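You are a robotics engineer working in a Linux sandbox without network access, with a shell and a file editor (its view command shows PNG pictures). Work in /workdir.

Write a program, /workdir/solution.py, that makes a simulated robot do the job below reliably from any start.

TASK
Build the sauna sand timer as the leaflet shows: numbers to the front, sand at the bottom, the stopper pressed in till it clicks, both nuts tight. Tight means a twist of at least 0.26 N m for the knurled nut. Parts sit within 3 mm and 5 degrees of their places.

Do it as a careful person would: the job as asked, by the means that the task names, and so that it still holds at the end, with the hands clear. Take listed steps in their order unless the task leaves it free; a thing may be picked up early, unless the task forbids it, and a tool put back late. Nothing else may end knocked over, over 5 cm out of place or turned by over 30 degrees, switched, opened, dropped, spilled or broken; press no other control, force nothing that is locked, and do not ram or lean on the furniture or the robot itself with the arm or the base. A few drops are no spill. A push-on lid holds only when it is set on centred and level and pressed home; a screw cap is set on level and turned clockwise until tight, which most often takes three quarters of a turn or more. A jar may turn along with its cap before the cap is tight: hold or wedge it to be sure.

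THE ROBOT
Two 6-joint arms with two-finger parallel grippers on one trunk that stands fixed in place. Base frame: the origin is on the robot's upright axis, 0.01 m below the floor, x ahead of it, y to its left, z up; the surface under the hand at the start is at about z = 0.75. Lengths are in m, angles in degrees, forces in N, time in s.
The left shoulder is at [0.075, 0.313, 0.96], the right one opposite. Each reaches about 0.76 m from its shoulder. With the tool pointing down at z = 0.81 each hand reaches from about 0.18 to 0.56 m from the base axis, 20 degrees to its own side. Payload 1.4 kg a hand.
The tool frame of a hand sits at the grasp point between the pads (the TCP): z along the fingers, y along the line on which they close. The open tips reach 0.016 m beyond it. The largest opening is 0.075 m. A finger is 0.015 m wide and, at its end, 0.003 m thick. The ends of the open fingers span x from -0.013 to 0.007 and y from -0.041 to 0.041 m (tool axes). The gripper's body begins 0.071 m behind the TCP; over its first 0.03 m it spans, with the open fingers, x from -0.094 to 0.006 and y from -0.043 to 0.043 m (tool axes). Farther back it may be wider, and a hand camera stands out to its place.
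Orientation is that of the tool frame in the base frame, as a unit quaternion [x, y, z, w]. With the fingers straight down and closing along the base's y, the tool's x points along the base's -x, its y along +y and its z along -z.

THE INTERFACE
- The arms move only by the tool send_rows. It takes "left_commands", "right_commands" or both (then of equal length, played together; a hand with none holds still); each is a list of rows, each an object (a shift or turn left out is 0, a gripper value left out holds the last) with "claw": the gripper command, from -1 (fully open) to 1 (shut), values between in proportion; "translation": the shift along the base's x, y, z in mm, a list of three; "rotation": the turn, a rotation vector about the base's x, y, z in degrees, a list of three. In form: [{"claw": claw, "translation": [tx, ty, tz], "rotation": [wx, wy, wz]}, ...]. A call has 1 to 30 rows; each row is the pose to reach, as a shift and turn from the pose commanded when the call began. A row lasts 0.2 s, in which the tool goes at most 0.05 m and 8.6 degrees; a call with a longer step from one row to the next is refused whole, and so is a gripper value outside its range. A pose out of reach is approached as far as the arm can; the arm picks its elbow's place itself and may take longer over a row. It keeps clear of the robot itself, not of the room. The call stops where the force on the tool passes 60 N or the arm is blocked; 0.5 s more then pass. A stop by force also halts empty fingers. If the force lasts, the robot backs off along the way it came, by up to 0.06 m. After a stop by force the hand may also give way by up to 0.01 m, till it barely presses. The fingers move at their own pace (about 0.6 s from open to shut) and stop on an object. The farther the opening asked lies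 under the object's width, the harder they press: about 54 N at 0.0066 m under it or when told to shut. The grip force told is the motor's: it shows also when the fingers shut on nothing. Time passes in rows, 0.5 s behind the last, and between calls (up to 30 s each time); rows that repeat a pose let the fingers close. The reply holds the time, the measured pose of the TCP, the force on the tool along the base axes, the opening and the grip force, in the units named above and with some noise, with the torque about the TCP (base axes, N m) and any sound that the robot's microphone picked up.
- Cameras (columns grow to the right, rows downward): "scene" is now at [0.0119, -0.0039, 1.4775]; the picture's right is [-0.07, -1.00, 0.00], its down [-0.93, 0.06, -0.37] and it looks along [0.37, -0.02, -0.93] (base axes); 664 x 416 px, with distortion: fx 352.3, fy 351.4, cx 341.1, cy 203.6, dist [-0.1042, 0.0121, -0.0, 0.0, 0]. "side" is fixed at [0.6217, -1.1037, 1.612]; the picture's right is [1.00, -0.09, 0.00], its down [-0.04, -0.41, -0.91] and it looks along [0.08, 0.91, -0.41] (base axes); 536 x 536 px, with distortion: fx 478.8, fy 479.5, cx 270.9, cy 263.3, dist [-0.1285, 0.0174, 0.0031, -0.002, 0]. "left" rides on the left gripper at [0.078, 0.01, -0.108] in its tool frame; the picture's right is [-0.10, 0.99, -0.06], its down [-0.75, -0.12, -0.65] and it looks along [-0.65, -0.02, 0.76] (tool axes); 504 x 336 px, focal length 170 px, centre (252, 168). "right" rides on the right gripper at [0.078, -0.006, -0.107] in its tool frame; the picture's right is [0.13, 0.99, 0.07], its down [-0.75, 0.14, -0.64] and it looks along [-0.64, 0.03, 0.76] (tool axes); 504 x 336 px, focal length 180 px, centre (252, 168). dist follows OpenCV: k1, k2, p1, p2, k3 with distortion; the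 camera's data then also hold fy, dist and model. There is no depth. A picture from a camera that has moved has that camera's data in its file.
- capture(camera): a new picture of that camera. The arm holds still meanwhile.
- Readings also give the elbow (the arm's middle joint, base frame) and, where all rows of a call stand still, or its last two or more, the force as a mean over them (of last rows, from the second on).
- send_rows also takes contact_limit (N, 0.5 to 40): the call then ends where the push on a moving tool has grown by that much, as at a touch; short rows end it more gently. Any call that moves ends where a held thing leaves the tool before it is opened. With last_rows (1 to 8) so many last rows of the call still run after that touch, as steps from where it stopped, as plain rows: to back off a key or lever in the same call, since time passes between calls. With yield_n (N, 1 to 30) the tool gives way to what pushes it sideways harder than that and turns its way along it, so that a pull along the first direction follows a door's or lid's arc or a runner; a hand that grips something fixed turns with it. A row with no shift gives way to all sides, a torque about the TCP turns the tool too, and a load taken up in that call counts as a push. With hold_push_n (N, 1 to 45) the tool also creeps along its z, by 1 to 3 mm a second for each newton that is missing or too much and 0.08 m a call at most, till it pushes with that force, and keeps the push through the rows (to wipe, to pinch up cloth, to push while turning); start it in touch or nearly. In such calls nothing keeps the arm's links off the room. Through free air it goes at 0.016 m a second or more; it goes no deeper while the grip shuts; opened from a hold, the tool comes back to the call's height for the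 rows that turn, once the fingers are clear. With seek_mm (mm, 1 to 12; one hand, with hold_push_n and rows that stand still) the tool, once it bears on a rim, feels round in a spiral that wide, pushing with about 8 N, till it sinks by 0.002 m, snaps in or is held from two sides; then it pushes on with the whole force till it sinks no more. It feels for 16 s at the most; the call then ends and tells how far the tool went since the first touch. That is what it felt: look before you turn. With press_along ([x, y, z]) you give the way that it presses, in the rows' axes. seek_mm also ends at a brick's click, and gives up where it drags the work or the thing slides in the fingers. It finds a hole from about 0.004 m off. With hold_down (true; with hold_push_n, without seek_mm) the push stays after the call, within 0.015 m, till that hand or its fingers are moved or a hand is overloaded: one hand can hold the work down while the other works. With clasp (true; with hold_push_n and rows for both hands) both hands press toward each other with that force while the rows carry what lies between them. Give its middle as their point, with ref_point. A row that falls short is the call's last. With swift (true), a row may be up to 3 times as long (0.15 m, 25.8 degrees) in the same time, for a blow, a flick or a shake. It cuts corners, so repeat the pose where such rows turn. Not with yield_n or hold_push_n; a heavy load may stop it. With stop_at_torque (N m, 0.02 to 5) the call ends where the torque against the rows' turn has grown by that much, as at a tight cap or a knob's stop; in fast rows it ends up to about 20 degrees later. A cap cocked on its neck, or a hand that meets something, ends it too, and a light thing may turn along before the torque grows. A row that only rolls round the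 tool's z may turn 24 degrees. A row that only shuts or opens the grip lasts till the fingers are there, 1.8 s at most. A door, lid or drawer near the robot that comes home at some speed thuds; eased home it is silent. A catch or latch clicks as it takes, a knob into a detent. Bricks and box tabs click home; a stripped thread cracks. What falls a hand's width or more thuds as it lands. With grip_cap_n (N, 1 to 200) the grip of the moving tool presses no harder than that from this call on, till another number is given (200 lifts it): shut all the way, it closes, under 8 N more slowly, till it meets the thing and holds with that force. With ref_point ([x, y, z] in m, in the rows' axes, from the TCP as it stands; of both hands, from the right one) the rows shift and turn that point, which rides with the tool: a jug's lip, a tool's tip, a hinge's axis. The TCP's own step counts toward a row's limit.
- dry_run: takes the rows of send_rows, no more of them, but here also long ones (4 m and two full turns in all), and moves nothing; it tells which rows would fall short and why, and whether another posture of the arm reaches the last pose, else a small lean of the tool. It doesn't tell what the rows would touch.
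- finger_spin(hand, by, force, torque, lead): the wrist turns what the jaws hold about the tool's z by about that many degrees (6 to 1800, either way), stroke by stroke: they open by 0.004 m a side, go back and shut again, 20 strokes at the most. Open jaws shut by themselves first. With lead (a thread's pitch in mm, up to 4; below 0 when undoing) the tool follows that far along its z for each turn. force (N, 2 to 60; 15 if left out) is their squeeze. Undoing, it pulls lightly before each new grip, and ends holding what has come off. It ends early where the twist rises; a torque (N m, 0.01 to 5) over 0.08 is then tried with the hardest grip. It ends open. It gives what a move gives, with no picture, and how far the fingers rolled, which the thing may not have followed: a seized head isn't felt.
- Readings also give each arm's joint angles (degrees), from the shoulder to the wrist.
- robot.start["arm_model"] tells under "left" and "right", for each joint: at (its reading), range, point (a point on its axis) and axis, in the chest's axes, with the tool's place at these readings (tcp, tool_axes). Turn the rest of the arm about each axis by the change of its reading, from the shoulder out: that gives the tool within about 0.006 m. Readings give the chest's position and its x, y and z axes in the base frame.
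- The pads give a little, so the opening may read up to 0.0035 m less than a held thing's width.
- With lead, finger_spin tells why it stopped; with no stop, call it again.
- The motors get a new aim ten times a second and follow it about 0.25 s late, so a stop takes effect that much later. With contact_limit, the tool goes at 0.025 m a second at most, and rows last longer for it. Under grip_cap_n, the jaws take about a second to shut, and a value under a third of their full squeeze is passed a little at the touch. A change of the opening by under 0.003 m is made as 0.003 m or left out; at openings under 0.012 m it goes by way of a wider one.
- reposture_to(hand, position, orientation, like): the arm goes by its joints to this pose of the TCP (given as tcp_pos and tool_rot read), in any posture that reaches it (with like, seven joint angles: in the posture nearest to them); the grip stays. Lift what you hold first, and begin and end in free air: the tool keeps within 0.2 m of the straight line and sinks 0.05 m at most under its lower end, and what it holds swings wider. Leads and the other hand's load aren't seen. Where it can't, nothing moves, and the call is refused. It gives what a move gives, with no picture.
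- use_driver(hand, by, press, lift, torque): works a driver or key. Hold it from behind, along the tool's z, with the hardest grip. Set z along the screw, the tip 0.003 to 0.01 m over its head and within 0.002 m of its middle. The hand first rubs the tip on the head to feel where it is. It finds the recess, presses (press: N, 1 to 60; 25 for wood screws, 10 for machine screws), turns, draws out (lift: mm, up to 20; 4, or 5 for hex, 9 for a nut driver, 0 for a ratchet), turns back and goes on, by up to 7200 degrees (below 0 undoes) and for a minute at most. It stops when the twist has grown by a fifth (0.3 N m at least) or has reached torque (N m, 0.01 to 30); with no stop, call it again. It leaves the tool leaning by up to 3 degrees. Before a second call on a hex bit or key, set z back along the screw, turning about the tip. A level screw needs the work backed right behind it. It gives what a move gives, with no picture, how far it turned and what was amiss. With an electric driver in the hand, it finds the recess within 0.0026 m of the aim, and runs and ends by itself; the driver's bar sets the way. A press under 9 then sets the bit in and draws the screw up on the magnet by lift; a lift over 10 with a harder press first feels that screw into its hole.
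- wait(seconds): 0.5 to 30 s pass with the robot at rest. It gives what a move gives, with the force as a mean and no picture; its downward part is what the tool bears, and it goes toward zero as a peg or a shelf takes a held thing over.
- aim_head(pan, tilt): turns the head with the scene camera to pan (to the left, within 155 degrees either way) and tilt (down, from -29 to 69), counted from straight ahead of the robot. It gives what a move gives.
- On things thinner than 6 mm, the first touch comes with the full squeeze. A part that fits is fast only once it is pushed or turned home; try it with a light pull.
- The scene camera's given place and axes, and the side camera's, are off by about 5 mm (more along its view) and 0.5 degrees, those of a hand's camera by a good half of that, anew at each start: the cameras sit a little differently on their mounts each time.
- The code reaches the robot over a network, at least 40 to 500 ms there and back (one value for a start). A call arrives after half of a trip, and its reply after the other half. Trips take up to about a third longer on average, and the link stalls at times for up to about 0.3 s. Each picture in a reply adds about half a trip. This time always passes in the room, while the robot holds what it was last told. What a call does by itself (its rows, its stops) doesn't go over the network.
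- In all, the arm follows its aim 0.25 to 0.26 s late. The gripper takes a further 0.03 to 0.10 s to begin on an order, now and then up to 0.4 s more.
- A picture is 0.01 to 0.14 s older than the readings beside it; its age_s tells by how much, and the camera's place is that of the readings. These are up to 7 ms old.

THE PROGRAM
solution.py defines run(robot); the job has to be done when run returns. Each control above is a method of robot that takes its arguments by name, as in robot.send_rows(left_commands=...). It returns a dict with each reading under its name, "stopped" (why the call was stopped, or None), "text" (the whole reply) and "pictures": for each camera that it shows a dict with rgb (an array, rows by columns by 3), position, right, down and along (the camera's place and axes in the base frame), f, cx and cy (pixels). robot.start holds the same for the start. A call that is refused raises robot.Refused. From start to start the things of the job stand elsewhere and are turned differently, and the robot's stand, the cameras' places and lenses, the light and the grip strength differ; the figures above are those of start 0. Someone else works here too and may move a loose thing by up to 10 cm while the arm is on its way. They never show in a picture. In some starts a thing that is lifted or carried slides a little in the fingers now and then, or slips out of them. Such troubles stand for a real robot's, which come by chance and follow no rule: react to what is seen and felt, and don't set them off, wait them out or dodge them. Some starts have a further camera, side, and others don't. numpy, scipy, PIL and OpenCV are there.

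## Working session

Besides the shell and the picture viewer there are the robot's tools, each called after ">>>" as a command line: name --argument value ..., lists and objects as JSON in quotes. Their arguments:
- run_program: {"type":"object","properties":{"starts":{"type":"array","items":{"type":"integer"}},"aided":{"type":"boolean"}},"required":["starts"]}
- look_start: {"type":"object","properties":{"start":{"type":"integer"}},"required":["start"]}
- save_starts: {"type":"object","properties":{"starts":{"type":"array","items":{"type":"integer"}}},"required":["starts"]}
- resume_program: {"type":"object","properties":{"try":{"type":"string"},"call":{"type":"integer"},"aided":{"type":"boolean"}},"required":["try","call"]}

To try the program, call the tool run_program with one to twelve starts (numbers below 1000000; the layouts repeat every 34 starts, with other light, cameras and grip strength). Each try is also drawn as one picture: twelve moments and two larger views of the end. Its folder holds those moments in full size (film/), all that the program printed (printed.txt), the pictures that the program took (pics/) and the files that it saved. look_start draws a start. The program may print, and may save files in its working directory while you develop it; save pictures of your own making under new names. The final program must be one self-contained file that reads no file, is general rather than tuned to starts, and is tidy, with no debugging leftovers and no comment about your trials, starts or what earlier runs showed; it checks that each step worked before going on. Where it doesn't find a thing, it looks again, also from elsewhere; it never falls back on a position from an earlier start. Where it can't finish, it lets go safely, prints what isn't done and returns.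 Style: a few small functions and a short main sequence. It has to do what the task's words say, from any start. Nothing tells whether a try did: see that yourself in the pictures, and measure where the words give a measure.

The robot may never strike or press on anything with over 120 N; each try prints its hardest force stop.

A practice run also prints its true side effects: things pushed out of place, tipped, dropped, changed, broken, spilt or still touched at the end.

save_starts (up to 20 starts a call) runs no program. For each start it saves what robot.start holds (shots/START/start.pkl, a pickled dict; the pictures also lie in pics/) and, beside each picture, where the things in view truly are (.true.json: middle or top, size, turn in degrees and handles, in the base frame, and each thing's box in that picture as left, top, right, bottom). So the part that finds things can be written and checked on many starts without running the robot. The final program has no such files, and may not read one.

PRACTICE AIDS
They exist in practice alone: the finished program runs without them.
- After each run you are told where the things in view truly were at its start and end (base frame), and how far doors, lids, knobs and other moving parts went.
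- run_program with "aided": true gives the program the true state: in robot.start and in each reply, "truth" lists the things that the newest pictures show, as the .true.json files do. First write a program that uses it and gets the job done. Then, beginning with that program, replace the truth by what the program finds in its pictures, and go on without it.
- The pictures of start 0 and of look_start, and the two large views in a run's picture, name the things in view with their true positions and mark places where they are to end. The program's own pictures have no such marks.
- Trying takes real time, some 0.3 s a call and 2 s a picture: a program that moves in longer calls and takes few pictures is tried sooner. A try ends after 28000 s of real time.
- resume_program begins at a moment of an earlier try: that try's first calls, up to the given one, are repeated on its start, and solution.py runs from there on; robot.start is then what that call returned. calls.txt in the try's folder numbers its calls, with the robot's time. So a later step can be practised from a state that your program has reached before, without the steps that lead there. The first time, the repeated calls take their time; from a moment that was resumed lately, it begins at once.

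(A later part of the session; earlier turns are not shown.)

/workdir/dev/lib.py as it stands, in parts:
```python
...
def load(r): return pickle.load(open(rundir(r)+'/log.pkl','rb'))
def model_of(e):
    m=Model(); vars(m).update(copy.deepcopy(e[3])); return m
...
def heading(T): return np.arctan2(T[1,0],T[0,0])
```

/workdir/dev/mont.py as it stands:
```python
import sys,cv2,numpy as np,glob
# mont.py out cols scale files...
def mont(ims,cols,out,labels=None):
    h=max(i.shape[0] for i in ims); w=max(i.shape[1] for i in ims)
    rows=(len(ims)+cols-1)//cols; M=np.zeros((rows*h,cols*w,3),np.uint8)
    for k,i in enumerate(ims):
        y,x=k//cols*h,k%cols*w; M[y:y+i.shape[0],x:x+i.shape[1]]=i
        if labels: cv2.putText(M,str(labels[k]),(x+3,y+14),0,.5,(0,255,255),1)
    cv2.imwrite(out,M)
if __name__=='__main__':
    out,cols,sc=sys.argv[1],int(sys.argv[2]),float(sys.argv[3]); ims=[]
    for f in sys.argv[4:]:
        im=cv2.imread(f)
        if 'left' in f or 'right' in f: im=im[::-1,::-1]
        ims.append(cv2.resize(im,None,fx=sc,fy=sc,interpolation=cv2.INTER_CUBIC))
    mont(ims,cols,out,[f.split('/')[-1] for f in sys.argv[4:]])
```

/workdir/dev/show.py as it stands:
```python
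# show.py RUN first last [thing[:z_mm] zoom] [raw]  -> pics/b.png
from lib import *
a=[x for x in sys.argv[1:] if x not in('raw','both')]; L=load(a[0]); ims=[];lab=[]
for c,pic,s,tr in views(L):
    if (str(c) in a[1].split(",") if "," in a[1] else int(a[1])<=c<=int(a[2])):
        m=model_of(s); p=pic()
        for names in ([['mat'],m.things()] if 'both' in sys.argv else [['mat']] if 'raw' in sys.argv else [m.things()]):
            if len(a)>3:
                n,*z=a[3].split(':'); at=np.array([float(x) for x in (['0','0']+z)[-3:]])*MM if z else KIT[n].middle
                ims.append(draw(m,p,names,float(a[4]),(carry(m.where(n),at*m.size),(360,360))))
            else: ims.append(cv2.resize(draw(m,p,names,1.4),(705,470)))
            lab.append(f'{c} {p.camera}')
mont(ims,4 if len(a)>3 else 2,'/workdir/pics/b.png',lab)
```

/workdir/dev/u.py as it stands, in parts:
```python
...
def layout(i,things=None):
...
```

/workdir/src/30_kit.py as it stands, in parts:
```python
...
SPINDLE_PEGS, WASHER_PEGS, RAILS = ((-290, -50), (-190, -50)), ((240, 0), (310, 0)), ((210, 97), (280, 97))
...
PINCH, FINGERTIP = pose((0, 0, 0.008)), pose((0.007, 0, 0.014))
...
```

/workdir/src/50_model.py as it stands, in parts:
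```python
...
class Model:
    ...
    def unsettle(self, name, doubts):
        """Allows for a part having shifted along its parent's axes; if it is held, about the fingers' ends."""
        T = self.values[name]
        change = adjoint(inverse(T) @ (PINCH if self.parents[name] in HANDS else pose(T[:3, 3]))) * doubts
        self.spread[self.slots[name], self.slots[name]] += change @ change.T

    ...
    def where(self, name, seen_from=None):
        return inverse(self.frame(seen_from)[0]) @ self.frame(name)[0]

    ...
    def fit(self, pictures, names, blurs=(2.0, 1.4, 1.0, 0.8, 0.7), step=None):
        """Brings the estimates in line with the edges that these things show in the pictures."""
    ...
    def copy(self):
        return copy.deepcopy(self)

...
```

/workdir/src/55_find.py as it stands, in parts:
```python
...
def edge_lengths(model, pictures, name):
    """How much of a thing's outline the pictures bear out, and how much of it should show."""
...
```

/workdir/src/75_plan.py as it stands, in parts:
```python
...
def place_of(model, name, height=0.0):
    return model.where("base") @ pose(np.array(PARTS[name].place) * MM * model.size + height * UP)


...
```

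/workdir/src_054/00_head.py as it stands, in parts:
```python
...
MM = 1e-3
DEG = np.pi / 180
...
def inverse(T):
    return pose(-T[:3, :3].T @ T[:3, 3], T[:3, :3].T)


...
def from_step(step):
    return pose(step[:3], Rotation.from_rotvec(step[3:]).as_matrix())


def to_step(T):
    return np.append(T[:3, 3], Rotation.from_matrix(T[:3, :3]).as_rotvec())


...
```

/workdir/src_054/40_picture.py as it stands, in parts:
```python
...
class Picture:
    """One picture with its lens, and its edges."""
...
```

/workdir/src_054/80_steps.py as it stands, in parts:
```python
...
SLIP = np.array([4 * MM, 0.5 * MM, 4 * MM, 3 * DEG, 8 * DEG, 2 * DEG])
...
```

View /workdir/pics/b.png

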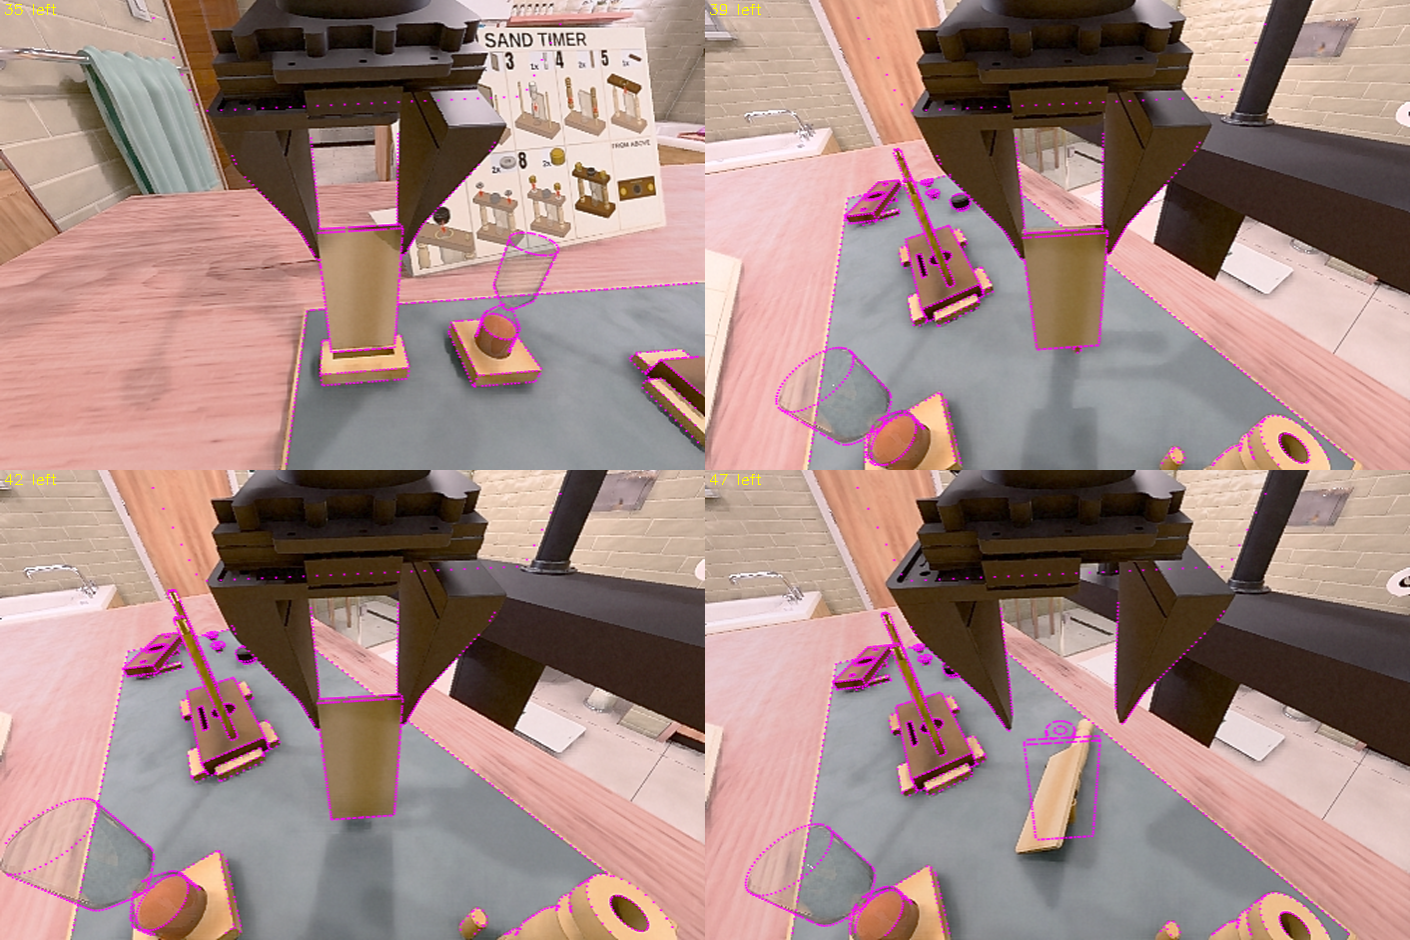

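```bash
cd /workdir/runs; grep -n "" 055_start114/log.txt | sed -n 30,135p | cut -d: -f2- | cut -c1-150 | grep -v "locate\|confirm"
```

```text
[23] grip scale left 0.27 0.0 49.11 58.0
[27] sight scale 0.62 0.75 46.08 54.47
[27] SHIFTED scale (0.3 1.8 -0.1) (-0.0 -0.0 1.6)
[28]    settle (-0.2 -0.1 1.1) (-0.3 -0.3 -0.0) (0.1 0.3 -0.3 0.2 0.3 -0.0)
[30] sight scale 0.71 0.66 53.5 50.28
[31]    settle (0.3 -1.1 -0.7) (0.2 0.2 -0.3) (-0.0 0.2 -0.2 0.1 0.3 0.1)
[32] width 49.11 48.2 29.6
[35] held (-1.4 -0.3 2.6) (-0.5 -1.8 -0.1) at (-293.5 34.2 17.0)
[35] sight scale 0.71 0.73 65.46 70.82
[35] spin 0.0
[35] > set_down scale
[35] spot (-141.6 -48.4 0.4) 92.19 (-0.1 -0.0 1.0)
[39] held (-5.6 -0.7 6.9) (0.1 -5.4 0.3) at (-139.3 -96.2 26.3)
[39] sight scale 0.61 0.63 52.03 56.51
[40]    settle (-1.6 -0.3 -2.5) (0.1 -0.0 -0.1) (-0.1 0.1 -0.7 0.6 -0.1 -0.0)
[42] held (-5.5 -0.7 6.8) (0.1 -5.2 0.3) at (-141.4 -101.4 0.3)
[42] sight scale 0.7 0.72 60.23 63.74
[43]    settle (0.9 0.6 1.6) (-0.1 0.1 0.1) (-0.0 0.0 -0.4 0.3 0.0 0.0)
[47] sight scale 0.85 0.85 71.25 71.3
[47] rests (-144.2 -47.0 -0.0) (-5.7 -0.1)
[51] > read_scale
[51] > come_close scale
[55] sight scale 0.77 0.87 65.0 71.83
[55] marks 1.0 0.12 -0.0
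[55] > take scale
[55] grip scale right 0.76 0.76 48.8 10.0
[60] sight scale 0.71 0.85 49.04 58.76
[60] SHIFTED scale (-3.5 -0.2 -0.1) (0.1 0.4 -0.7)
[61]    settle (1.0 -0.5 3.0) (-0.0 0.1 0.1) (0.1 0.1 0.4 -0.7 0.2 0.1)
[63] sight scale 0.78 0.78 74.96 74.99
[64]    settle (-1.5 -0.2 -0.6) (0.1 0.1 -0.1) (0.1 0.3 0.0 -0.3 0.1 -0.1)
[65]    settle (-0.2 -0.8 0.3) (-0.2 -0.2 -0.1) (0.1 0.5 -0.2 -0.4 -0.0 0.1)
[66] width 48.8 48.4 30.6
[69] held (-0.9 0.7 -3.2) (0.2 1.8 0.5) at (-141.4 -104.9 16.9)
[69] sight scale 0.72 0.77 72.48 76.73
[69] spin 0.94
[69] > insert scale
[71] view 3.11
[74]    settle (-0.5 -2.7 -1.9) (-0.1 0.1 -0.1) (0.1 0.0 -0.4 0.2 0.0 -0.0)
[77] held (-1.7 1.2 -0.2) (-0.0 0.1 0.5) at (3.0 0.8 20.5)
[77] sight scale 0.69 0.7 110.16 109.34
[78]    settle (-0.8 0.6 0.4) (0.0 0.2 -0.1) (0.1 0.1 -0.3 -0.1 -0.1 -0.1)
[81] held (-0.7 1.3 0.3) (1.2 -0.3 0.8) at (-0.5 -0.7 15.3)
[81] sight scale 0.69 0.67 104.78 98.15
[82] tap (0.0 0.0 0.0) (0.4 1.2 3.3) (0.4 -0.3 0.2) (-0.7 0.2 -0.6)
[83]    lower (1.4 2.2 11.7) 13.19 (0.4 -1.0 1.9)
[84]    lower (1.9 2.6 11.5) 15.9 (-1.1 -1.0 2.7)
[85] tap (-0.4 0.4 0.0) (2.2 1.3 3.3) (0.2 -0.7 0.1) (-0.6 -0.5 1.3)
[86]    lower (2.9 2.3 12.0) 13.39 (0.4 -0.2 0.8)
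[87]    lower (3.3 3.2 11.6) 15.97 (-1.0 0.1 0.7)
[88]    lower (4.2 4.1 11.3) 18.65 (-0.1 -0.8 2.4)
[89] tap (0.1 -0.8 0.0) (0.5 0.0 3.2) (0.3 -0.2 0.2) (0.4 -0.3 1.6)
[90]    lower (1.1 1.0 11.6) 13.09 (0.1 0.7 1.7)
[91]    lower (2.1 2.0 11.2) 15.58 (-0.4 0.4 3.0)
[92] tap (0.6 0.8 0.0) (1.3 1.0 3.1) (0.2 -0.3 -0.1) (-0.7 -0.5 1.1)
[93]    lower (2.8 2.4 11.6) 12.91 (-0.7 -0.8 1.3)
[94]    lower (3.3 3.2 11.4) 15.67 (0.7 -1.0 2.8)
[95] tap (-1.1 -0.2 0.0) (-0.2 0.4 3.2) (0.3 -0.4 -0.2) (-0.3 -0.1 0.6)
[96]    lower (1.1 1.9 11.8) 13.1 (0.5 -0.5 1.8)
[97]    lower (2.0 2.8 11.6) 15.86 (-0.5 -0.7 1.8)
[98]    lower (2.4 2.7 11.1) 18.27 (-1.8 -1.4 2.5)
[99] tap (1.0 -0.7 0.0) (1.5 -0.1 3.0) (0.3 -0.4 0.2) (-0.9 -1.1 0.4)
[100]    lower (2.7 1.2 11.2) 12.59 (0.0 -0.5 1.3)
[101]    lower (3.7 2.1 11.2) 15.45 (0.0 -1.2 2.7)
[102]    settle (0.7 -0.1 -1.0) (-0.0 -0.3 0.2) (0.1 -0.0 -0.5 0.4 0.1 0.0)
[105] held (-0.2 1.1 -0.1) (1.8 -0.0 0.7) at (0.7 -0.4 18.4)
[105] sight scale 0.65 0.64 100.48 96.91
[106] tap (-0.0 0.0 0.0) (0.4 1.2 2.6) (0.4 -0.3 -0.0) (0.0 0.1 1.1)
[107]    lower (1.4 2.3 11.2) 11.79 (-1.1 -0.5 1.6)
[108]    lower (1.7 2.5 10.7) 14.28 (-3.0 -0.9 2.2)
[109] tap (-0.3 -0.5 0.0) (0.2 -0.1 2.9) (0.1 0.0 0.0) (-0.1 0.2 1.2)
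[110]    lower (1.1 1.6 11.1) 11.9 (-0.6 -0.4 1.2)
[111]    lower (1.7 2.2 10.9) 14.69 (-0.7 0.2 2.9)
[112] tap (0.7 0.3 0.0) (1.0 1.0 2.4) (0.3 -0.2 -0.2) (-0.5 -0.7 2.1)
[113] tap (-0.9 0.4 0.0) (-0.1 1.5 3.1) (0.2 0.0 -0.1) (-0.3 -0.8 1.3)
[114]    lower (0.7 2.6 11.5) 12.41 (-1.1 0.5 0.7)
[115]    lower (1.9 3.3 11.1) 14.88 (0.2 -0.1 2.4)
[116] tap (0.5 -1.0 0.0) (1.5 -0.1 2.6) (0.4 -0.2 -0.3) (0.5 -0.2 0.9)
[117]    lower (1.8 0.3 11.2) 12.01 (0.2 -1.0 1.7)
[118]    lower (2.3 0.8 11.1) 14.79 (-0.8 -2.0 1.8)
[119]    lower (2.7 1.1 11.0) 17.68 (-1.7 -0.8 2.2)
[120] tap (0.4 1.2 0.0) (-0.5 1.8 2.8) (0.3 0.0 0.2) (-0.4 -1.2 0.9)
[121]    lower (1.1 3.5 11.2) 12.08 (-0.3 -0.4 1.0)
[122]    lower (2.0 4.2 10.8) 14.56 (-2.7 -0.9 2.7)
[123]    settle (-0.6 0.6 1.7) (0.1 0.2 -0.1) (0.1 0.1 -0.4 -0.0 -0.0 -0.1)
[126] held (-1.3 0.7 -1.9) (-1.0 1.2 0.0) at (-0.1 -2.3 20.9)
[126] sight scale 0.65 0.67 108.77 108.94
[127] tap (-0.0 -0.0 0.0) (1.2 0.6 4.0) (0.4 -0.4 -0.2) (0.3 0.0 1.2)
[128]    lower (1.8 1.4 12.2) 14.01 (-0.7 0.4 2.3)
[129] tap (0.7 -0.2 0.0) (2.0 -0.0 3.8) (0.5 -0.5 0.1) (-0.3 -0.6 1.8)
[130]    lower (2.6 0.3 11.9) 13.71 (-3.6 -0.9 3.2)
[131] tap (-0.6 0.8 0.0) (0.9 2.0 4.1) (0.5 -0.6 -0.1) (0.0 -0.3 0.8)
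[132]    lower (1.8 2.9 12.2) 14.09 (-0.6 -1.0 2.3)
[133] tap (-0.2 -1.2 0.0) (1.4 0.4 3.9) (0.3 -0.5 0.2) (0.9 -0.2 0.7)
```

```bash
cd /workdir/dev; export OMP_NUM_THREADS=1 OPENBLAS_NUM_THREADS=1; cat t_plan.py; cat u.py | head -60; ls ../shots | wc -l; python show.py 055_start114 "79,80,81,83,84,104,105,125,126," 0 scale:0 5
```

```text
from lib import *
import lib
def truth_model(i):
    TT,k=layout(i); m=Model(); m.values['size'][0]=k
    for h in HANDS: m.read(h,PARKED[h],.075); m.put(h+' lens',pose((.078,0,-.108),np.array([[0,1,0],[-.76,0,-.65],[-.65,0,.76]]).T),doubt(1,1,1,1),h)
    m.put('board',TT['board'],doubt(1,1,1,1))
    for a in('spindle','washer','nut'):
        if (inverse(TT['board'])@TT[a+' 1'])[0,3]**2>(inverse(TT['board'])@TT[a+' 2'])[0,3]**2: TT[a+' 1'],TT[a+' 2']=TT[a+' 2'],TT[a+' 1']
    TT['crossbar'][2,3]=TT['board'][2,3]+.008*k
    for n in list(KIT)[2:]: m.put(n,inverse(TT['board'])@TT[n],doubt(1,1,1,1),'board')
    return m
def pit(T): return round(np.degrees(np.arcsin(-T[2,2])))
if __name__=='__main__':
  lib.say=lambda *a:0
  for i in map(int,sys.argv[1:]):
    m=truth_model(i); t0=time.time(); out=[]
    for n in list(PARTS)[:int(os.environ.get("N",99))]:
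        s=n[:2]+':'
        try:
            for leg in range(4):
                g=choose_grip(m,n); s+=f'{g.hand[0]}{g.score*100:.0f}/{pit(g.pose)}'+('w' if n=='crossbar' and g.width<.03 else 'f' if g.width<.006 else '')
                m.put(n,inverse(g.pose),np.zeros(6),g.hand); m.opening[g.hand]=g.width
                if g.firm and best_spin(m,n,way_in(m,n))[0]>.05: break
                at=inverse(m.where('board'))@choose_stopover(m,n,np.eye(4)); m.put(n,at,np.zeros(6),'board'); s+=f'>{at[0,3]*1000:.0f},{heading(at)/DEG:.0f}>'
        except Trouble as e: s+='FAIL'
        m.put(n,pose(np.array(PARTS[n].place)*MM*m.size),doubt(1,1,1,1),'base')
        if n=='stopper': h,T=steepest_pose(m,carry(m.where(n),UP*.023*m.size)); s+=f'[{h[0]}{pit(T)}]'
        if 'nut' in n: h,S=longest_stroke(m,n); s+=f'[{h[0]}{pit(S[0])},{len(S)*8}]'
        out.append(s)
    print(f'{i:2d}',' '.join(out),f'{time.time()-t0:.0f}s',flush=True)
import json,pickle,glob,os,numpy as np,cv2,sys
sys.path.insert(0,'/workdir/dev')
from mont import mont
np.set_printoptions(precision=4,suppress=True,linewidth=170)
def truth(i):
    T={}
    for f in glob.glob(f'/workdir/shots/{i}/pics/*.true.json'):
        for t in json.load(open(f))['things']: T[(t['name'],tuple(t['centre']))]=t
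    return [T[k] for k in sorted(T)]
def start(i): return pickle.load(open(f'/workdir/shots/{i}/start.pkl','rb'))
def proj(c,P):
    R=np.array([c['right'],c['down'],c['along']]); q=(np.asarray(P)-c['position'])@R.T
    x,y=q[...,0]/q[...,2],q[...,1]/q[...,2]
    if c.get('dist') is not None:
        k1,k2,p1,p2,k3=c['dist']; r=x*x+y*y; g=1+k1*r+k2*r*r+k3*r**3
        x,y=x*g+2*p1*x*y+p2*(r+2*x*x),y*g+p1*(r+2*y*y)+2*p2*x*y
    return np.stack([c['f']*x+c['cx'],c.get('fy',c['f'])*y+c['cy']],-1)
def crop(f,x,y,w,h,s):
    im=cv2.imread(f) if isinstance(f,str) else f
    if isinstance(f,str) and ('left' in f or 'right' in f): im=im[::-1,::-1]
    M=np.array([[s,0,-s*x],[0,s,-s*y]],float)
    return cv2.warpAffine(np.ascontiguousarray(im),M,(int(w*s),int(h*s)),flags=cv2.INTER_CUBIC)
NM={'minute scale':'scale','sand glass':'glass','timer crossbar':'crossbar','rubber stopper':'stopper','timer base':'base','sand timer kit board':'board','spindle':'spindle #','timer washer':'washer #','knurled nut':'nut #','timer leaflet':'leaflet'}
def _P(p,a):
    T=np.eye(4); T[:3,3]=p; c,s=np.cos(a),np.sin(a); T[:2,:2]=[[c,-s],[s,c]]; return T
def layout(i,things=None):
    "true poses (foot frames) and k; board/base inferred where the truth lacks them"
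    TT={};cnt={}
    for t in things or truth(i):
        n=NM.get(t['name'],'other'); cnt[n]=cnt.get(n,0)+1; TT[n.replace('#',str(cnt[n]))]=_P([*t['centre'][:2],t['foot_top_z'][0]],np.radians(t['yaw']))
        if n=='crossbar': k=t['size'][0]/.15
    if 'base' not in TT:
        g=TT['glass'][:2,3]; w=(TT['washer 1']+TT['washer 2'])[:2,3]/2; a=np.arctan2(*(w-g)[::-1])-np.arctan2(-90.5,465)
        B=_P([*g,TT['nut 1'][2,3]],a)@_P([.19*k,-.0905*k,0],0); TT['board']=B; TT['base']=B@_P([0,.0333*k,0],0)
    else: TT['board']=TT['base']@_P([0,-.0333*k,0],0)
    return TT,k
48
```

View /workdir/pics/b.png

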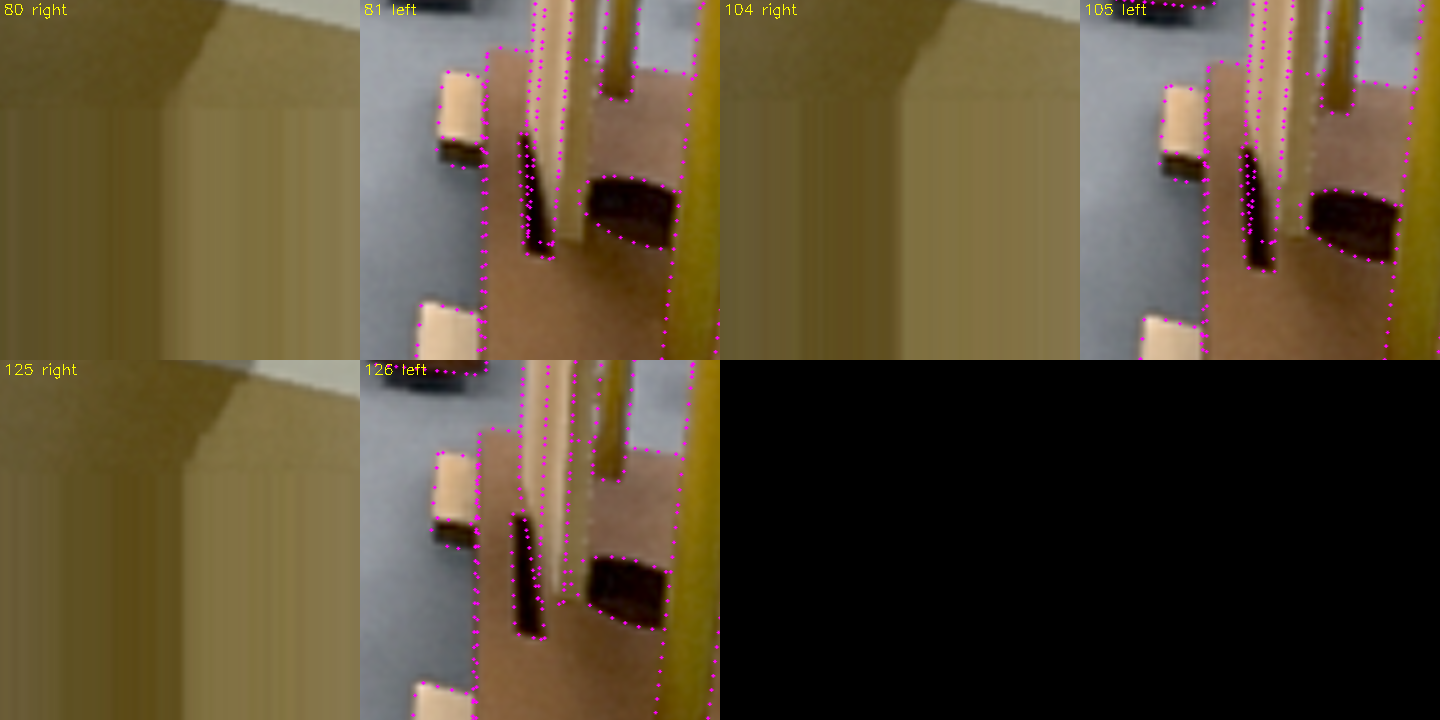

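```bash
cd /workdir/dev; export OMP_NUM_THREADS=1 OPENBLAS_NUM_THREADS=1; python show.py 055_start114 "69,76,77," 0 both; grep -n "held\|SHIFT\|grip\|view" ../runs/055_start37/log.txt | head -30 | cut -c1-140
```

```text
30:[23] grip scale left 0.21 0.0 47.29 58.0
33:[27] SHIFTED scale (0.1 3.4 0.2) (-0.2 0.3 2.1)
43:[37] held (0.2 -0.0 -3.7) (0.3 1.5 -0.2) at (-278.2 30.3 19.3)
48:[42] held (-3.8 -0.0 -0.6) (0.1 -1.5 -0.2) at (-139.1 -109.5 33.6)
51:[45] held (-4.2 -0.1 1.4) (0.2 -2.4 -0.2) at (-147.8 -114.0 -0.4)
66:[59] grip scale right 0.77 0.77 46.58 10.0
73:[66] SHIFTED scale (-1.7 -0.5 0.5) (0.5 -0.2 -3.8)
78:[72] held (-4.5 -2.9 3.3) (0.4 -2.3 -0.9) at (-150.0 -113.3 14.9)
80:[72] SHIFTED scale (10.3 0.2 5.3) (4.3 -1.4 1.2)
83:[74] view 3.14
85:[80] held (1.5 -0.2 -2.9) (-0.4 0.2 -0.5) at (0.9 -1.4 19.8)
88:[84] held (1.3 -0.1 -2.9) (-0.7 0.4 -0.5) at (0.9 -0.4 14.5)
113:[110] held (1.2 -0.0 -2.2) (-1.1 0.2 -0.6) at (0.8 0.5 19.0)
138:[136] held (0.9 0.3 -2.1) (-0.8 0.2 -0.3) at (0.8 -0.4 15.9)
161:[160] held (1.3 0.4 -2.2) (-1.0 0.4 -0.3) at (0.4 -0.0 21.2)
187:[187] held (1.1 0.6 -3.1) (-1.0 0.9 -0.2) at (0.8 -1.2 16.1)
213:[212] held (1.5 1.4 -1.9) (-1.5 0.7 0.4) at (-158.8 -129.2 31.4)
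216:[215] held (1.2 0.6 -0.0) (-1.4 -0.4 -0.2) at (-158.0 -130.4 2.3)
218:[215] SHIFTED scale (0.9 -0.1 -5.6) (-10.8 1.4 -2.5)
247:[240] grip scale left 0.18 0.0 45.94 74.0
258:[256] held (-0.3 -1.4 2.0) (0.4 -0.7 -0.1) at (-157.0 -134.4 22.8)
260:[256] SHIFTED scale (-3.7 -0.2 9.9) (0.0 -1.3 -0.1)
264:[260] held (-0.2 -0.1 0.4) (0.1 -0.2 0.4) at (-192.1 -111.9 28.3)
267:[263] held (-0.3 0.1 0.5) (-0.1 -0.3 0.3) at (-195.2 -111.2 1.6)
281:[276] grip scale right 0.45 0.45 45.93 18.0
293:[290] held (-1.9 -0.9 -3.7) (0.5 1.9 -0.5) at (-184.0 -116.1 11.5)
297:[293] view 2.59
299:[298] held (-1.6 -0.9 -2.7) (-0.1 0.8 -0.8) at (0.7 -0.0 21.1)
302:[302] held (-1.3 -0.8 -2.4) (-0.2 0.4 -0.7) at (-0.3 0.8 16.0)
340:[348] grip glass left 0.97 0.97 23.87 50.0
```

View /workdir/pics/b.png

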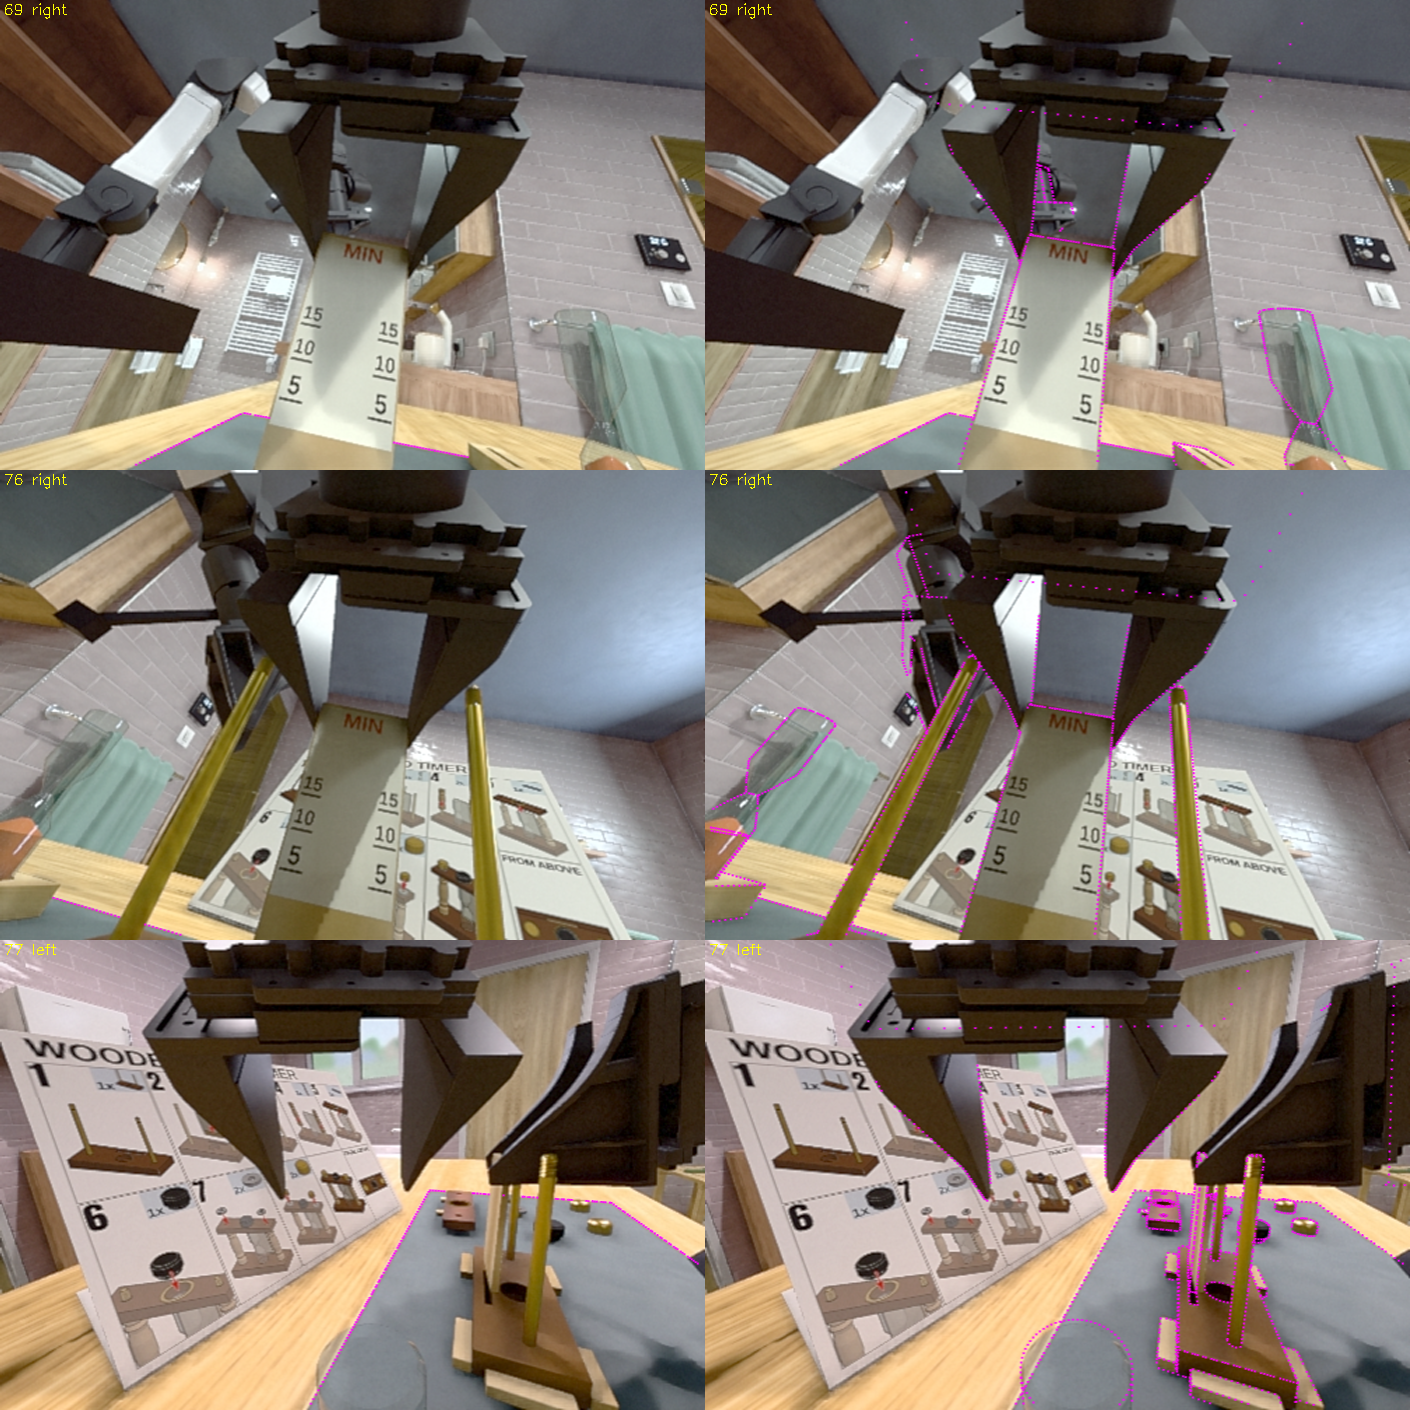

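```bash
cd /workdir/dev; export OMP_NUM_THREADS=1 OPENBLAS_NUM_THREADS=1; python show.py 055_start114 "77,81," 0 scale 2.8 both; cp ../pics/b.png ../pics/b1.png; python show.py 055_start37 "80,84," 0 scale 2.8 both; python -c "
import cv2,numpy as np
cv2.imwrite('/workdir/pics/b.png',np.vstack([cv2.imread('/workdir/pics/b1.png'),cv2.imread('/workdir/pics/b.png')]))"
```

```text
(no output)
```

View /workdir/pics/b.png

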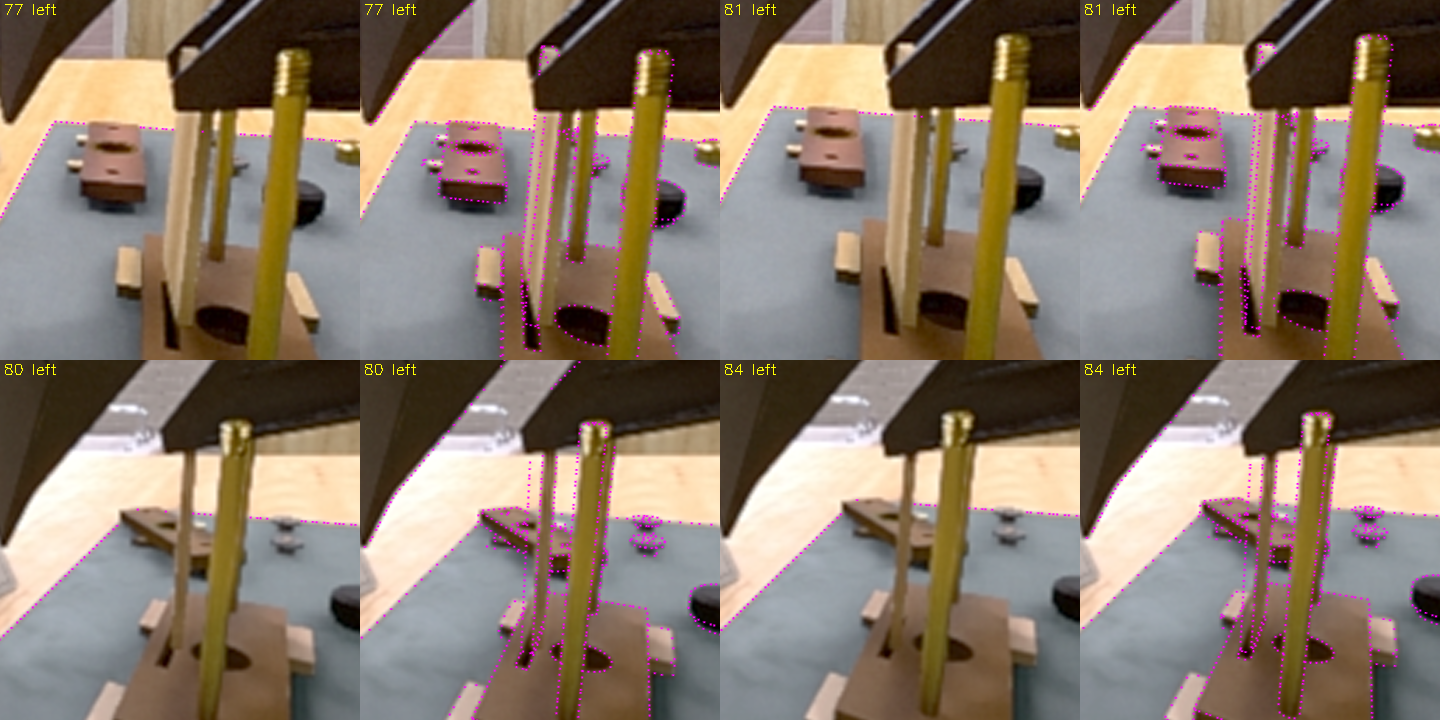

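```bash
cd /workdir/dev; export OMP_NUM_THREADS=1 OPENBLAS_NUM_THREADS=1; cat > t_held.py <<'E'
# t_held.py RUN call name : many-start fits of a held part
from lib import *
np.set_printoptions(precision=1,suppress=True,linewidth=200)
def event(L,c):
    "model after the look that ends at call c, and its pictures"
    pics=[]
    for e in L:
        if e[0]=='call' and e[1] in (c-1,c) and e[2]=='capture': pics.append(Picture(e[3]['camera'],e[4]['pictures'][e[3]['camera']]))
    s=next(x for x in L if x[0]=='snap' and x[1]>=c and x[2] in('send','end'))
    return model_of(s),pics,s[4]
if __name__=='__main__':
  L=load(sys.argv[1]); n=sys.argv[2]
  for c in map(int,sys.argv[3:]):
    m,pics,d=event(L,c); P=inverse(place_of(m,n))
    def rep(t): return f"{edge_lengths(t,pics,n)[0]:.0f} "+' '.join('%.0f/%.0f'%edge_lengths(t,[p],n) for p in pics)+f" foot {(P@t.where(n))[:3,3]/MM} turn {to_step(P@t.where(n))[3:]/DEG}"
    print(c,'now',rep(m)); out=[]; rng=np.random.default_rng(0); t0=time.process_time()
    for i in range(40):
        t=m.copy(); t.unsettle(n,SLIP); T=PINCH@from_step(rng.normal(size=6)*SLIP*.6)@inverse(PINCH)@m.values[n]
        step=np.zeros(len(t.spread)); step[t.slots[n]]=to_step(inverse(m.values[n])@T)
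        t.fit(pics,[n],step=step); out.append((edge_lengths(t,pics,n)[0],t))
    out.sort(key=score_of,reverse=True); print(time.process_time()-t0)
    for s,t in out[:20:2]: print('   ',rep(t))
E
python t_held.py 055_start114 scale 69 77 81 & python t_held.py 055_start37 scale 72 80 > /tmp/o2; wait; cat /tmp/o2
```

```text
69 now 72 72/101 foot [-141.4 -104.9   16.9] turn [-7.5 -4.8 87.3]
0.9059893969999999
    78 78/101 foot [-142.4 -104.8   16.8] turn [-8.  -5.  90.9]
    78 78/100 foot [-144.2 -104.7   16. ] turn [-6.7 -3.9 90.9]
    77 77/100 foot [-143.8 -104.8   16.1] turn [-6.9 -4.  91.1]
    77 77/99 foot [-144.  -104.7   15.9] turn [-6.7 -3.9 91. ]
    77 77/100 foot [-144.  -104.8   16. ] turn [-6.8 -3.9 90.7]
    77 77/100 foot [-142.4 -104.8   17.1] turn [-8.2 -5.2 90.3]
    77 77/99 foot [-143.5 -104.7   16.2] turn [-7.1 -4.3 91. ]
    77 77/100 foot [-144.3 -105.    15.7] turn [-6.5 -3.4 89.8]
    77 77/100 foot [-145.1 -104.9   15.7] turn [-6.2 -3.2 90.4]
    77 77/99 foot [-144.2 -104.8   16.1] turn [-6.7 -3.9 90.2]
77 now 110 67/97 43/61 foot [ 3.   0.8 20.5] turn [ 1.4 -0.5 -0.1]
1.5195176849999998
    116 68/101 48/66 foot [ 3.7 -1.6 19.9] turn [ 1.2 -0.9  5.3]
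    115 67/101 48/66 foot [ 3.6 -1.7 19.9] turn [ 1.2 -0.8  5.2]
    112 69/98 43/62 foot [ 2.9  0.9 20.7] turn [ 1.5 -0.4  0.2]
    111 68/97 43/62 foot [ 2.9  0.8 20.7] turn [ 1.5 -0.5  0.2]
    110 69/100 42/59 foot [ 3.   0.7 20.7] turn [ 1.3 -0.4 -0.7]
    110 69/100 41/58 foot [ 3.1  0.7 20.6] turn [ 1.3 -0.4 -0.8]
    109 66/97 43/60 foot [ 3.1  0.9 19.6] turn [ 1.2 -0.6 -0.4]
    109 67/98 42/60 foot [ 3.   0.7 20.4] turn [ 1.3 -0.6 -0.4]
    108 67/98 41/58 foot [ 3.   0.6 20.4] turn [ 1.2 -0.5 -0.7]
    108 66/97 42/62 foot [ 3.   0.7 20.5] turn [ 1.2 -0.6 -0.2]
81 now 105 68/99 37/53 foot [-0.5 -0.7 15.3] turn [ 0.2  0.  -1.4]
1.5393864660000003
    120 71/101 49/66 foot [ 0.4 -3.4 15.6] turn [-0.3 -0.4  5.2]
    113 71/101 42/58 foot [-0.7 -0.5 16.3] turn [ 0.3  0.4 -0.4]
    109 69/100 40/55 foot [-0.4 -0.8 14.4] turn [ 0.2  0.1 -1. ]
    106 68/99 38/54 foot [-0.4 -1.  15.3] turn [ 0.2  0.  -1.3]
    105 67/97 38/54 foot [-0.4 -0.9 15.2] turn [ 0.2 -0.  -1.3]
    105 67/99 38/53 foot [-0.4 -0.9 15. ] turn [ 0.2 -0.  -1.5]
    103 65/97 38/54 foot [-0.5 -0.8 15.1] turn [ 0.2 -0.  -1.4]
    101 67/97 33/50 foot [-0.6 -1.1 15.5] turn [ 0.  0. -2.]
    100 67/98 33/50 foot [-0.5 -1.  15.2] turn [-0.1 -0.  -2. ]
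    98 67/97 31/49 foot [-0.5 -0.9 15.2] turn [ 0.1 -0.1 -2.3]
72 now 81 81/93 foot [-151.9 -113.6    3.4] turn [-3.2 -4.1 83.8]
0.8756692810000001
    81 81/93 foot [-151.9 -113.6    3. ] turn [-2.8 -3.7 82.5]
    81 81/93 foot [-152.6 -113.6    3. ] turn [-2.4 -3.3 83. ]
    81 81/93 foot [-153.7 -113.4    3.1] turn [-1.8 -2.8 84.6]
    81 81/93 foot [-152.6 -113.6    3.3] turn [-2.7 -3.5 83.7]
    81 81/91 foot [-152.8 -113.4    2.3] turn [-3.1 -3.5 90.5]
    81 81/93 foot [-152.3 -113.7    3.1] turn [-2.8 -3.5 82.9]
    81 81/93 foot [-152.9 -113.5    2.8] turn [-1.9 -2.9 83.1]
    80 80/91 foot [-152.5 -113.3    2.3] turn [-3.2 -3.6 90.6]
    80 80/93 foot [-152.3 -113.5    2.7] turn [-2.2 -3.2 82.7]
    80 80/90 foot [-153.5 -113.4    2.4] turn [-2.9 -3.3 90. ]
80 now 85 65/92 20/54 foot [ 0.9 -1.4 19.8] turn [-0.3 -0.6  0.6]
1.428207398
    91 65/93 27/39 foot [ 1.5 -3.2 18.6] turn [ 0.  -0.6  6.6]
    89 62/94 27/38 foot [ 1.3 -3.2 20.5] turn [ 0.  -0.6  6.8]
    88 61/94 27/38 foot [ 1.4 -3.4 20.5] turn [-0.1 -0.6  6.7]
    87 61/93 26/38 foot [ 1.6 -3.4 20.6] turn [-0.2 -0.7  7.6]
    85 67/95 18/49 foot [ 1.  -1.7 30.4] turn [-0.3 -0.6  0.7]
    85 65/92 20/54 foot [ 1.1 -1.3 19.9] turn [-0.3 -0.6  0.6]
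    85 65/91 20/54 foot [ 1.1 -1.6 19.7] turn [-0.3 -0.6  0.6]
    85 65/91 20/54 foot [ 1.1 -1.5 19.7] turn [-0.3 -0.6  0.6]
    84 65/91 20/54 foot [ 0.9 -1.4 19.7] turn [-0.2 -0.5  0.5]
    83 65/93 18/53 foot [ 1.2 -1.8 21.9] turn [-0.3 -0.8  0.2]
```

```bash
cd /workdir/dev; export OMP_NUM_THREADS=1 OPENBLAS_NUM_THREADS=1; cat > /tmp/x.py <<'E'
from lib import *
np.set_printoptions(precision=0,suppress=True,linewidth=200)
for i in sorted(map(int,os.listdir('/workdir/shots'))):
    try: TT,k=layout(i)
    except Exception as e: continue
    B=inverse(TT['board']); d=[min(np.linalg.norm((B@TT[n])[:2,3]/MM/k-p) for p in SPINDLE_PEGS) for n in('spindle 1','spindle 2') if n in TT]
    print(i,np.array(d),'scale',(B@TT['scale'])[:3,3]/MM/k,round(heading(B@TT['scale'])/DEG),'base',TT['base'][:2,3]/MM,round(heading(TT['base'])/DEG+90))
E
cp /tmp/x.py x9.py; python x9.py; cd ../runs; grep -c "set_down scale the scale did not" */log.txt | grep -v ":0"; grep -c "> set_down scale" */log.txt | grep -v ":0" | tr '\n' ' '; cat ../dev/ed.py
```

```text
0 [14. 21.] scale [-300.   90.    2.] -180 base [489.  95.] 6
1 [18. 17.] scale [-300.   91.    2.] 180 base [554. -46.] 5
2 [26. 16.] scale [-307.   66.    0.] 1 base [443. 219.] 10
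3 [21. 14.] scale [-301.   87.    2.] -180 base [527.  97.] -4
4 [19. 20.] scale [-299.   66.    0.] -177 base [545.  32.] 4
5 [ 0. 31.] scale [-300.   91.    2.] 180 base [534.  19.] 2
6 [16. 28.] scale [-326.   69.    0.] 179 base [564. -30.] 10
7 [15. 17.] scale [-307.   66.    0.] 173 base [565. -31.] 5
8 [26. 24.] scale [-300.   92.    2.] 180 base [467.  29.] -2
9 [25. 16.] scale [-300.   91.    2.] 180 base [547.  60.] 9
10 [24. 27.] scale [-300.   92.    2.] -180 base [495.  15.] -4
11 [13. 31.] scale [-299.   92.    2.] 180 base [465.  -3.] -3
12 [25. 18.] scale [-301.   91.    2.] 180 base [546.  62.] 9
13 [26. 25.] scale [-300.   93.    2.] -180 base [438. 134.] 15
14 [23. 20.] scale [-300.   91.    2.] -180 base [540. -57.] 7
15 [22. 25.] scale [-300.   92.    2.] -180 base [460. 106.] 8
16 [24. 27.] scale [-299.   93.    2.] -180 base [ 454. -116.] -13
17 [18. 20.] scale [-301.   92.    2.] -180 base [534. -46.] -14
18 [20. 29.] scale [-280.  112.    0.] -179 base [474.  12.] -2
19 [28. 19.] scale [-283.  110.    0.] 179 base [487. 111.] -1
20 [28. 16.] scale [-300.   89.    2.] 180 base [456.  59.] -2
21 [17. 23.] scale [-301.   90.    2.] 180 base [495.  16.] -12
22 [25. 23.] scale [-300.   91.    2.] 180 base [577. -76.] -7
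23 [14. 18.] scale [-291.   67.    0.] 170 base [ 528. -137.] -12
24 [24. 31.] scale [-299.   90.    1.] 180 base [463.  20.] 0
25 [22. 26.] scale [-301.   91.    2.] -180 base [542.  23.] -12
26 [17. 17.] scale [-301.   93.    2.] 179 base [458.  59.] 1
27 [20. 23.] scale [-299.   92.    2.] 180 base [532.  89.] 4
28 [20. 13.] scale [-301.   88.    2.] 2 base [455. -15.] -3
29 [20. 24.] scale [-299.   93.    2.] 0 base [490.  20.] -3
30 [19. 17.] scale [-299.   91.    2.] -180 base [472. 123.] 15
31 [18. 13.] scale [-293.   70.    0.] -171 base [ 533. -111.] -10
32 [17. 17.] scale [-300.   93.    2.] 180 base [538. -37.] -9
33 [31. 26.] scale [-300.   91.    2.] -180 base [470.  85.] 8
34 [16. 21.] scale [-299.   92.    2.] -180 base [489.  96.] 6
35 [18. 17.] scale [-300.   91.    2.] 180 base [554. -46.] 5
36 [26. 16.] scale [-307.   66.    0.] 1 base [443. 219.] 10
62 [20. 13.] scale [-301.   88.    2.] 1 base [455. -15.] -3
63 [20. 24.] scale [-300.   92.    2.] 0 base [490.  20.] -3
70 [26. 16.] scale [-307.   66.    0.] 1 base [443. 219.] 10
96 [20. 13.] scale [-301.   88.    2.] 1 base [455. -15.] -3
97 [20. 23.] scale [-300.   91.    2.] 1 base [490.  20.] -3
104 [26. 16.] scale [-307.   66.    0.] 1 base [443. 219.] 10
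130 [20. 13.] scale [-301.   88.    2.] 2 base [455. -15.] -3
131 [20. 23.] scale [-300.   90.    2.] 1 base [490.  20.] -3
138 [26. 16.] scale [-307.   66.    0.] 1 base [443. 219.] 10
164 [20. 16.] scale [-300.   91.    2.] 1 base [455. -15.] -2
165 [20. 23.] scale [-300.   91.    2.] 1 base [490.  20.] -3
030_start1/log.txt:1
050_start53/log.txt:1
055_start114/log.txt:1
055_start43/log.txt:1
055_start56/log.txt:1
030_start1/log.txt:1 030_start28/log.txt:1 038_start1/log.txt:1 040_start1/log.txt:1 045_start46/log.txt:1 046_start48/log.txt:1 048_start40/log.txt:1 048_start80/log.txt:1 050_start50/log.txt:1 050_start53/log.txt:2 051_start37/log.txt:2 051_start38/log.txt:1 051_start39/log.txt:1 051_start41/log.txt:1 055_start114/log.txt:2 055_start37/log.txt:3 055_start43/log.txt:1 055_start56/log.txt:6 055_start73/log.txt:1 055_start74/log.txt:1 def sub(f,a,b):
    f='/workdir/src/'+[x for x in __import__('os').listdir('/workdir/src') if f in x][0] if '/' not in f else f
    s=open(f).read(); assert s.count(a)==1,(f,s.count(a),a); open(f,'w').write(s.replace(a,b))
def redef(f,start,end,new):
    "replaces from the text `start` up to (not including) the text `end`"
    f='/workdir/src/'+[x for x in __import__('os').listdir('/workdir/src') if f in x][0]
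    s=open(f).read(); assert s.count(start)==1,(f,s.count(start),start); i=s.index(start); j=s.index(end,i+1) if end else len(s); open(f,'w').write(s[:i]+new+s[j:])
```

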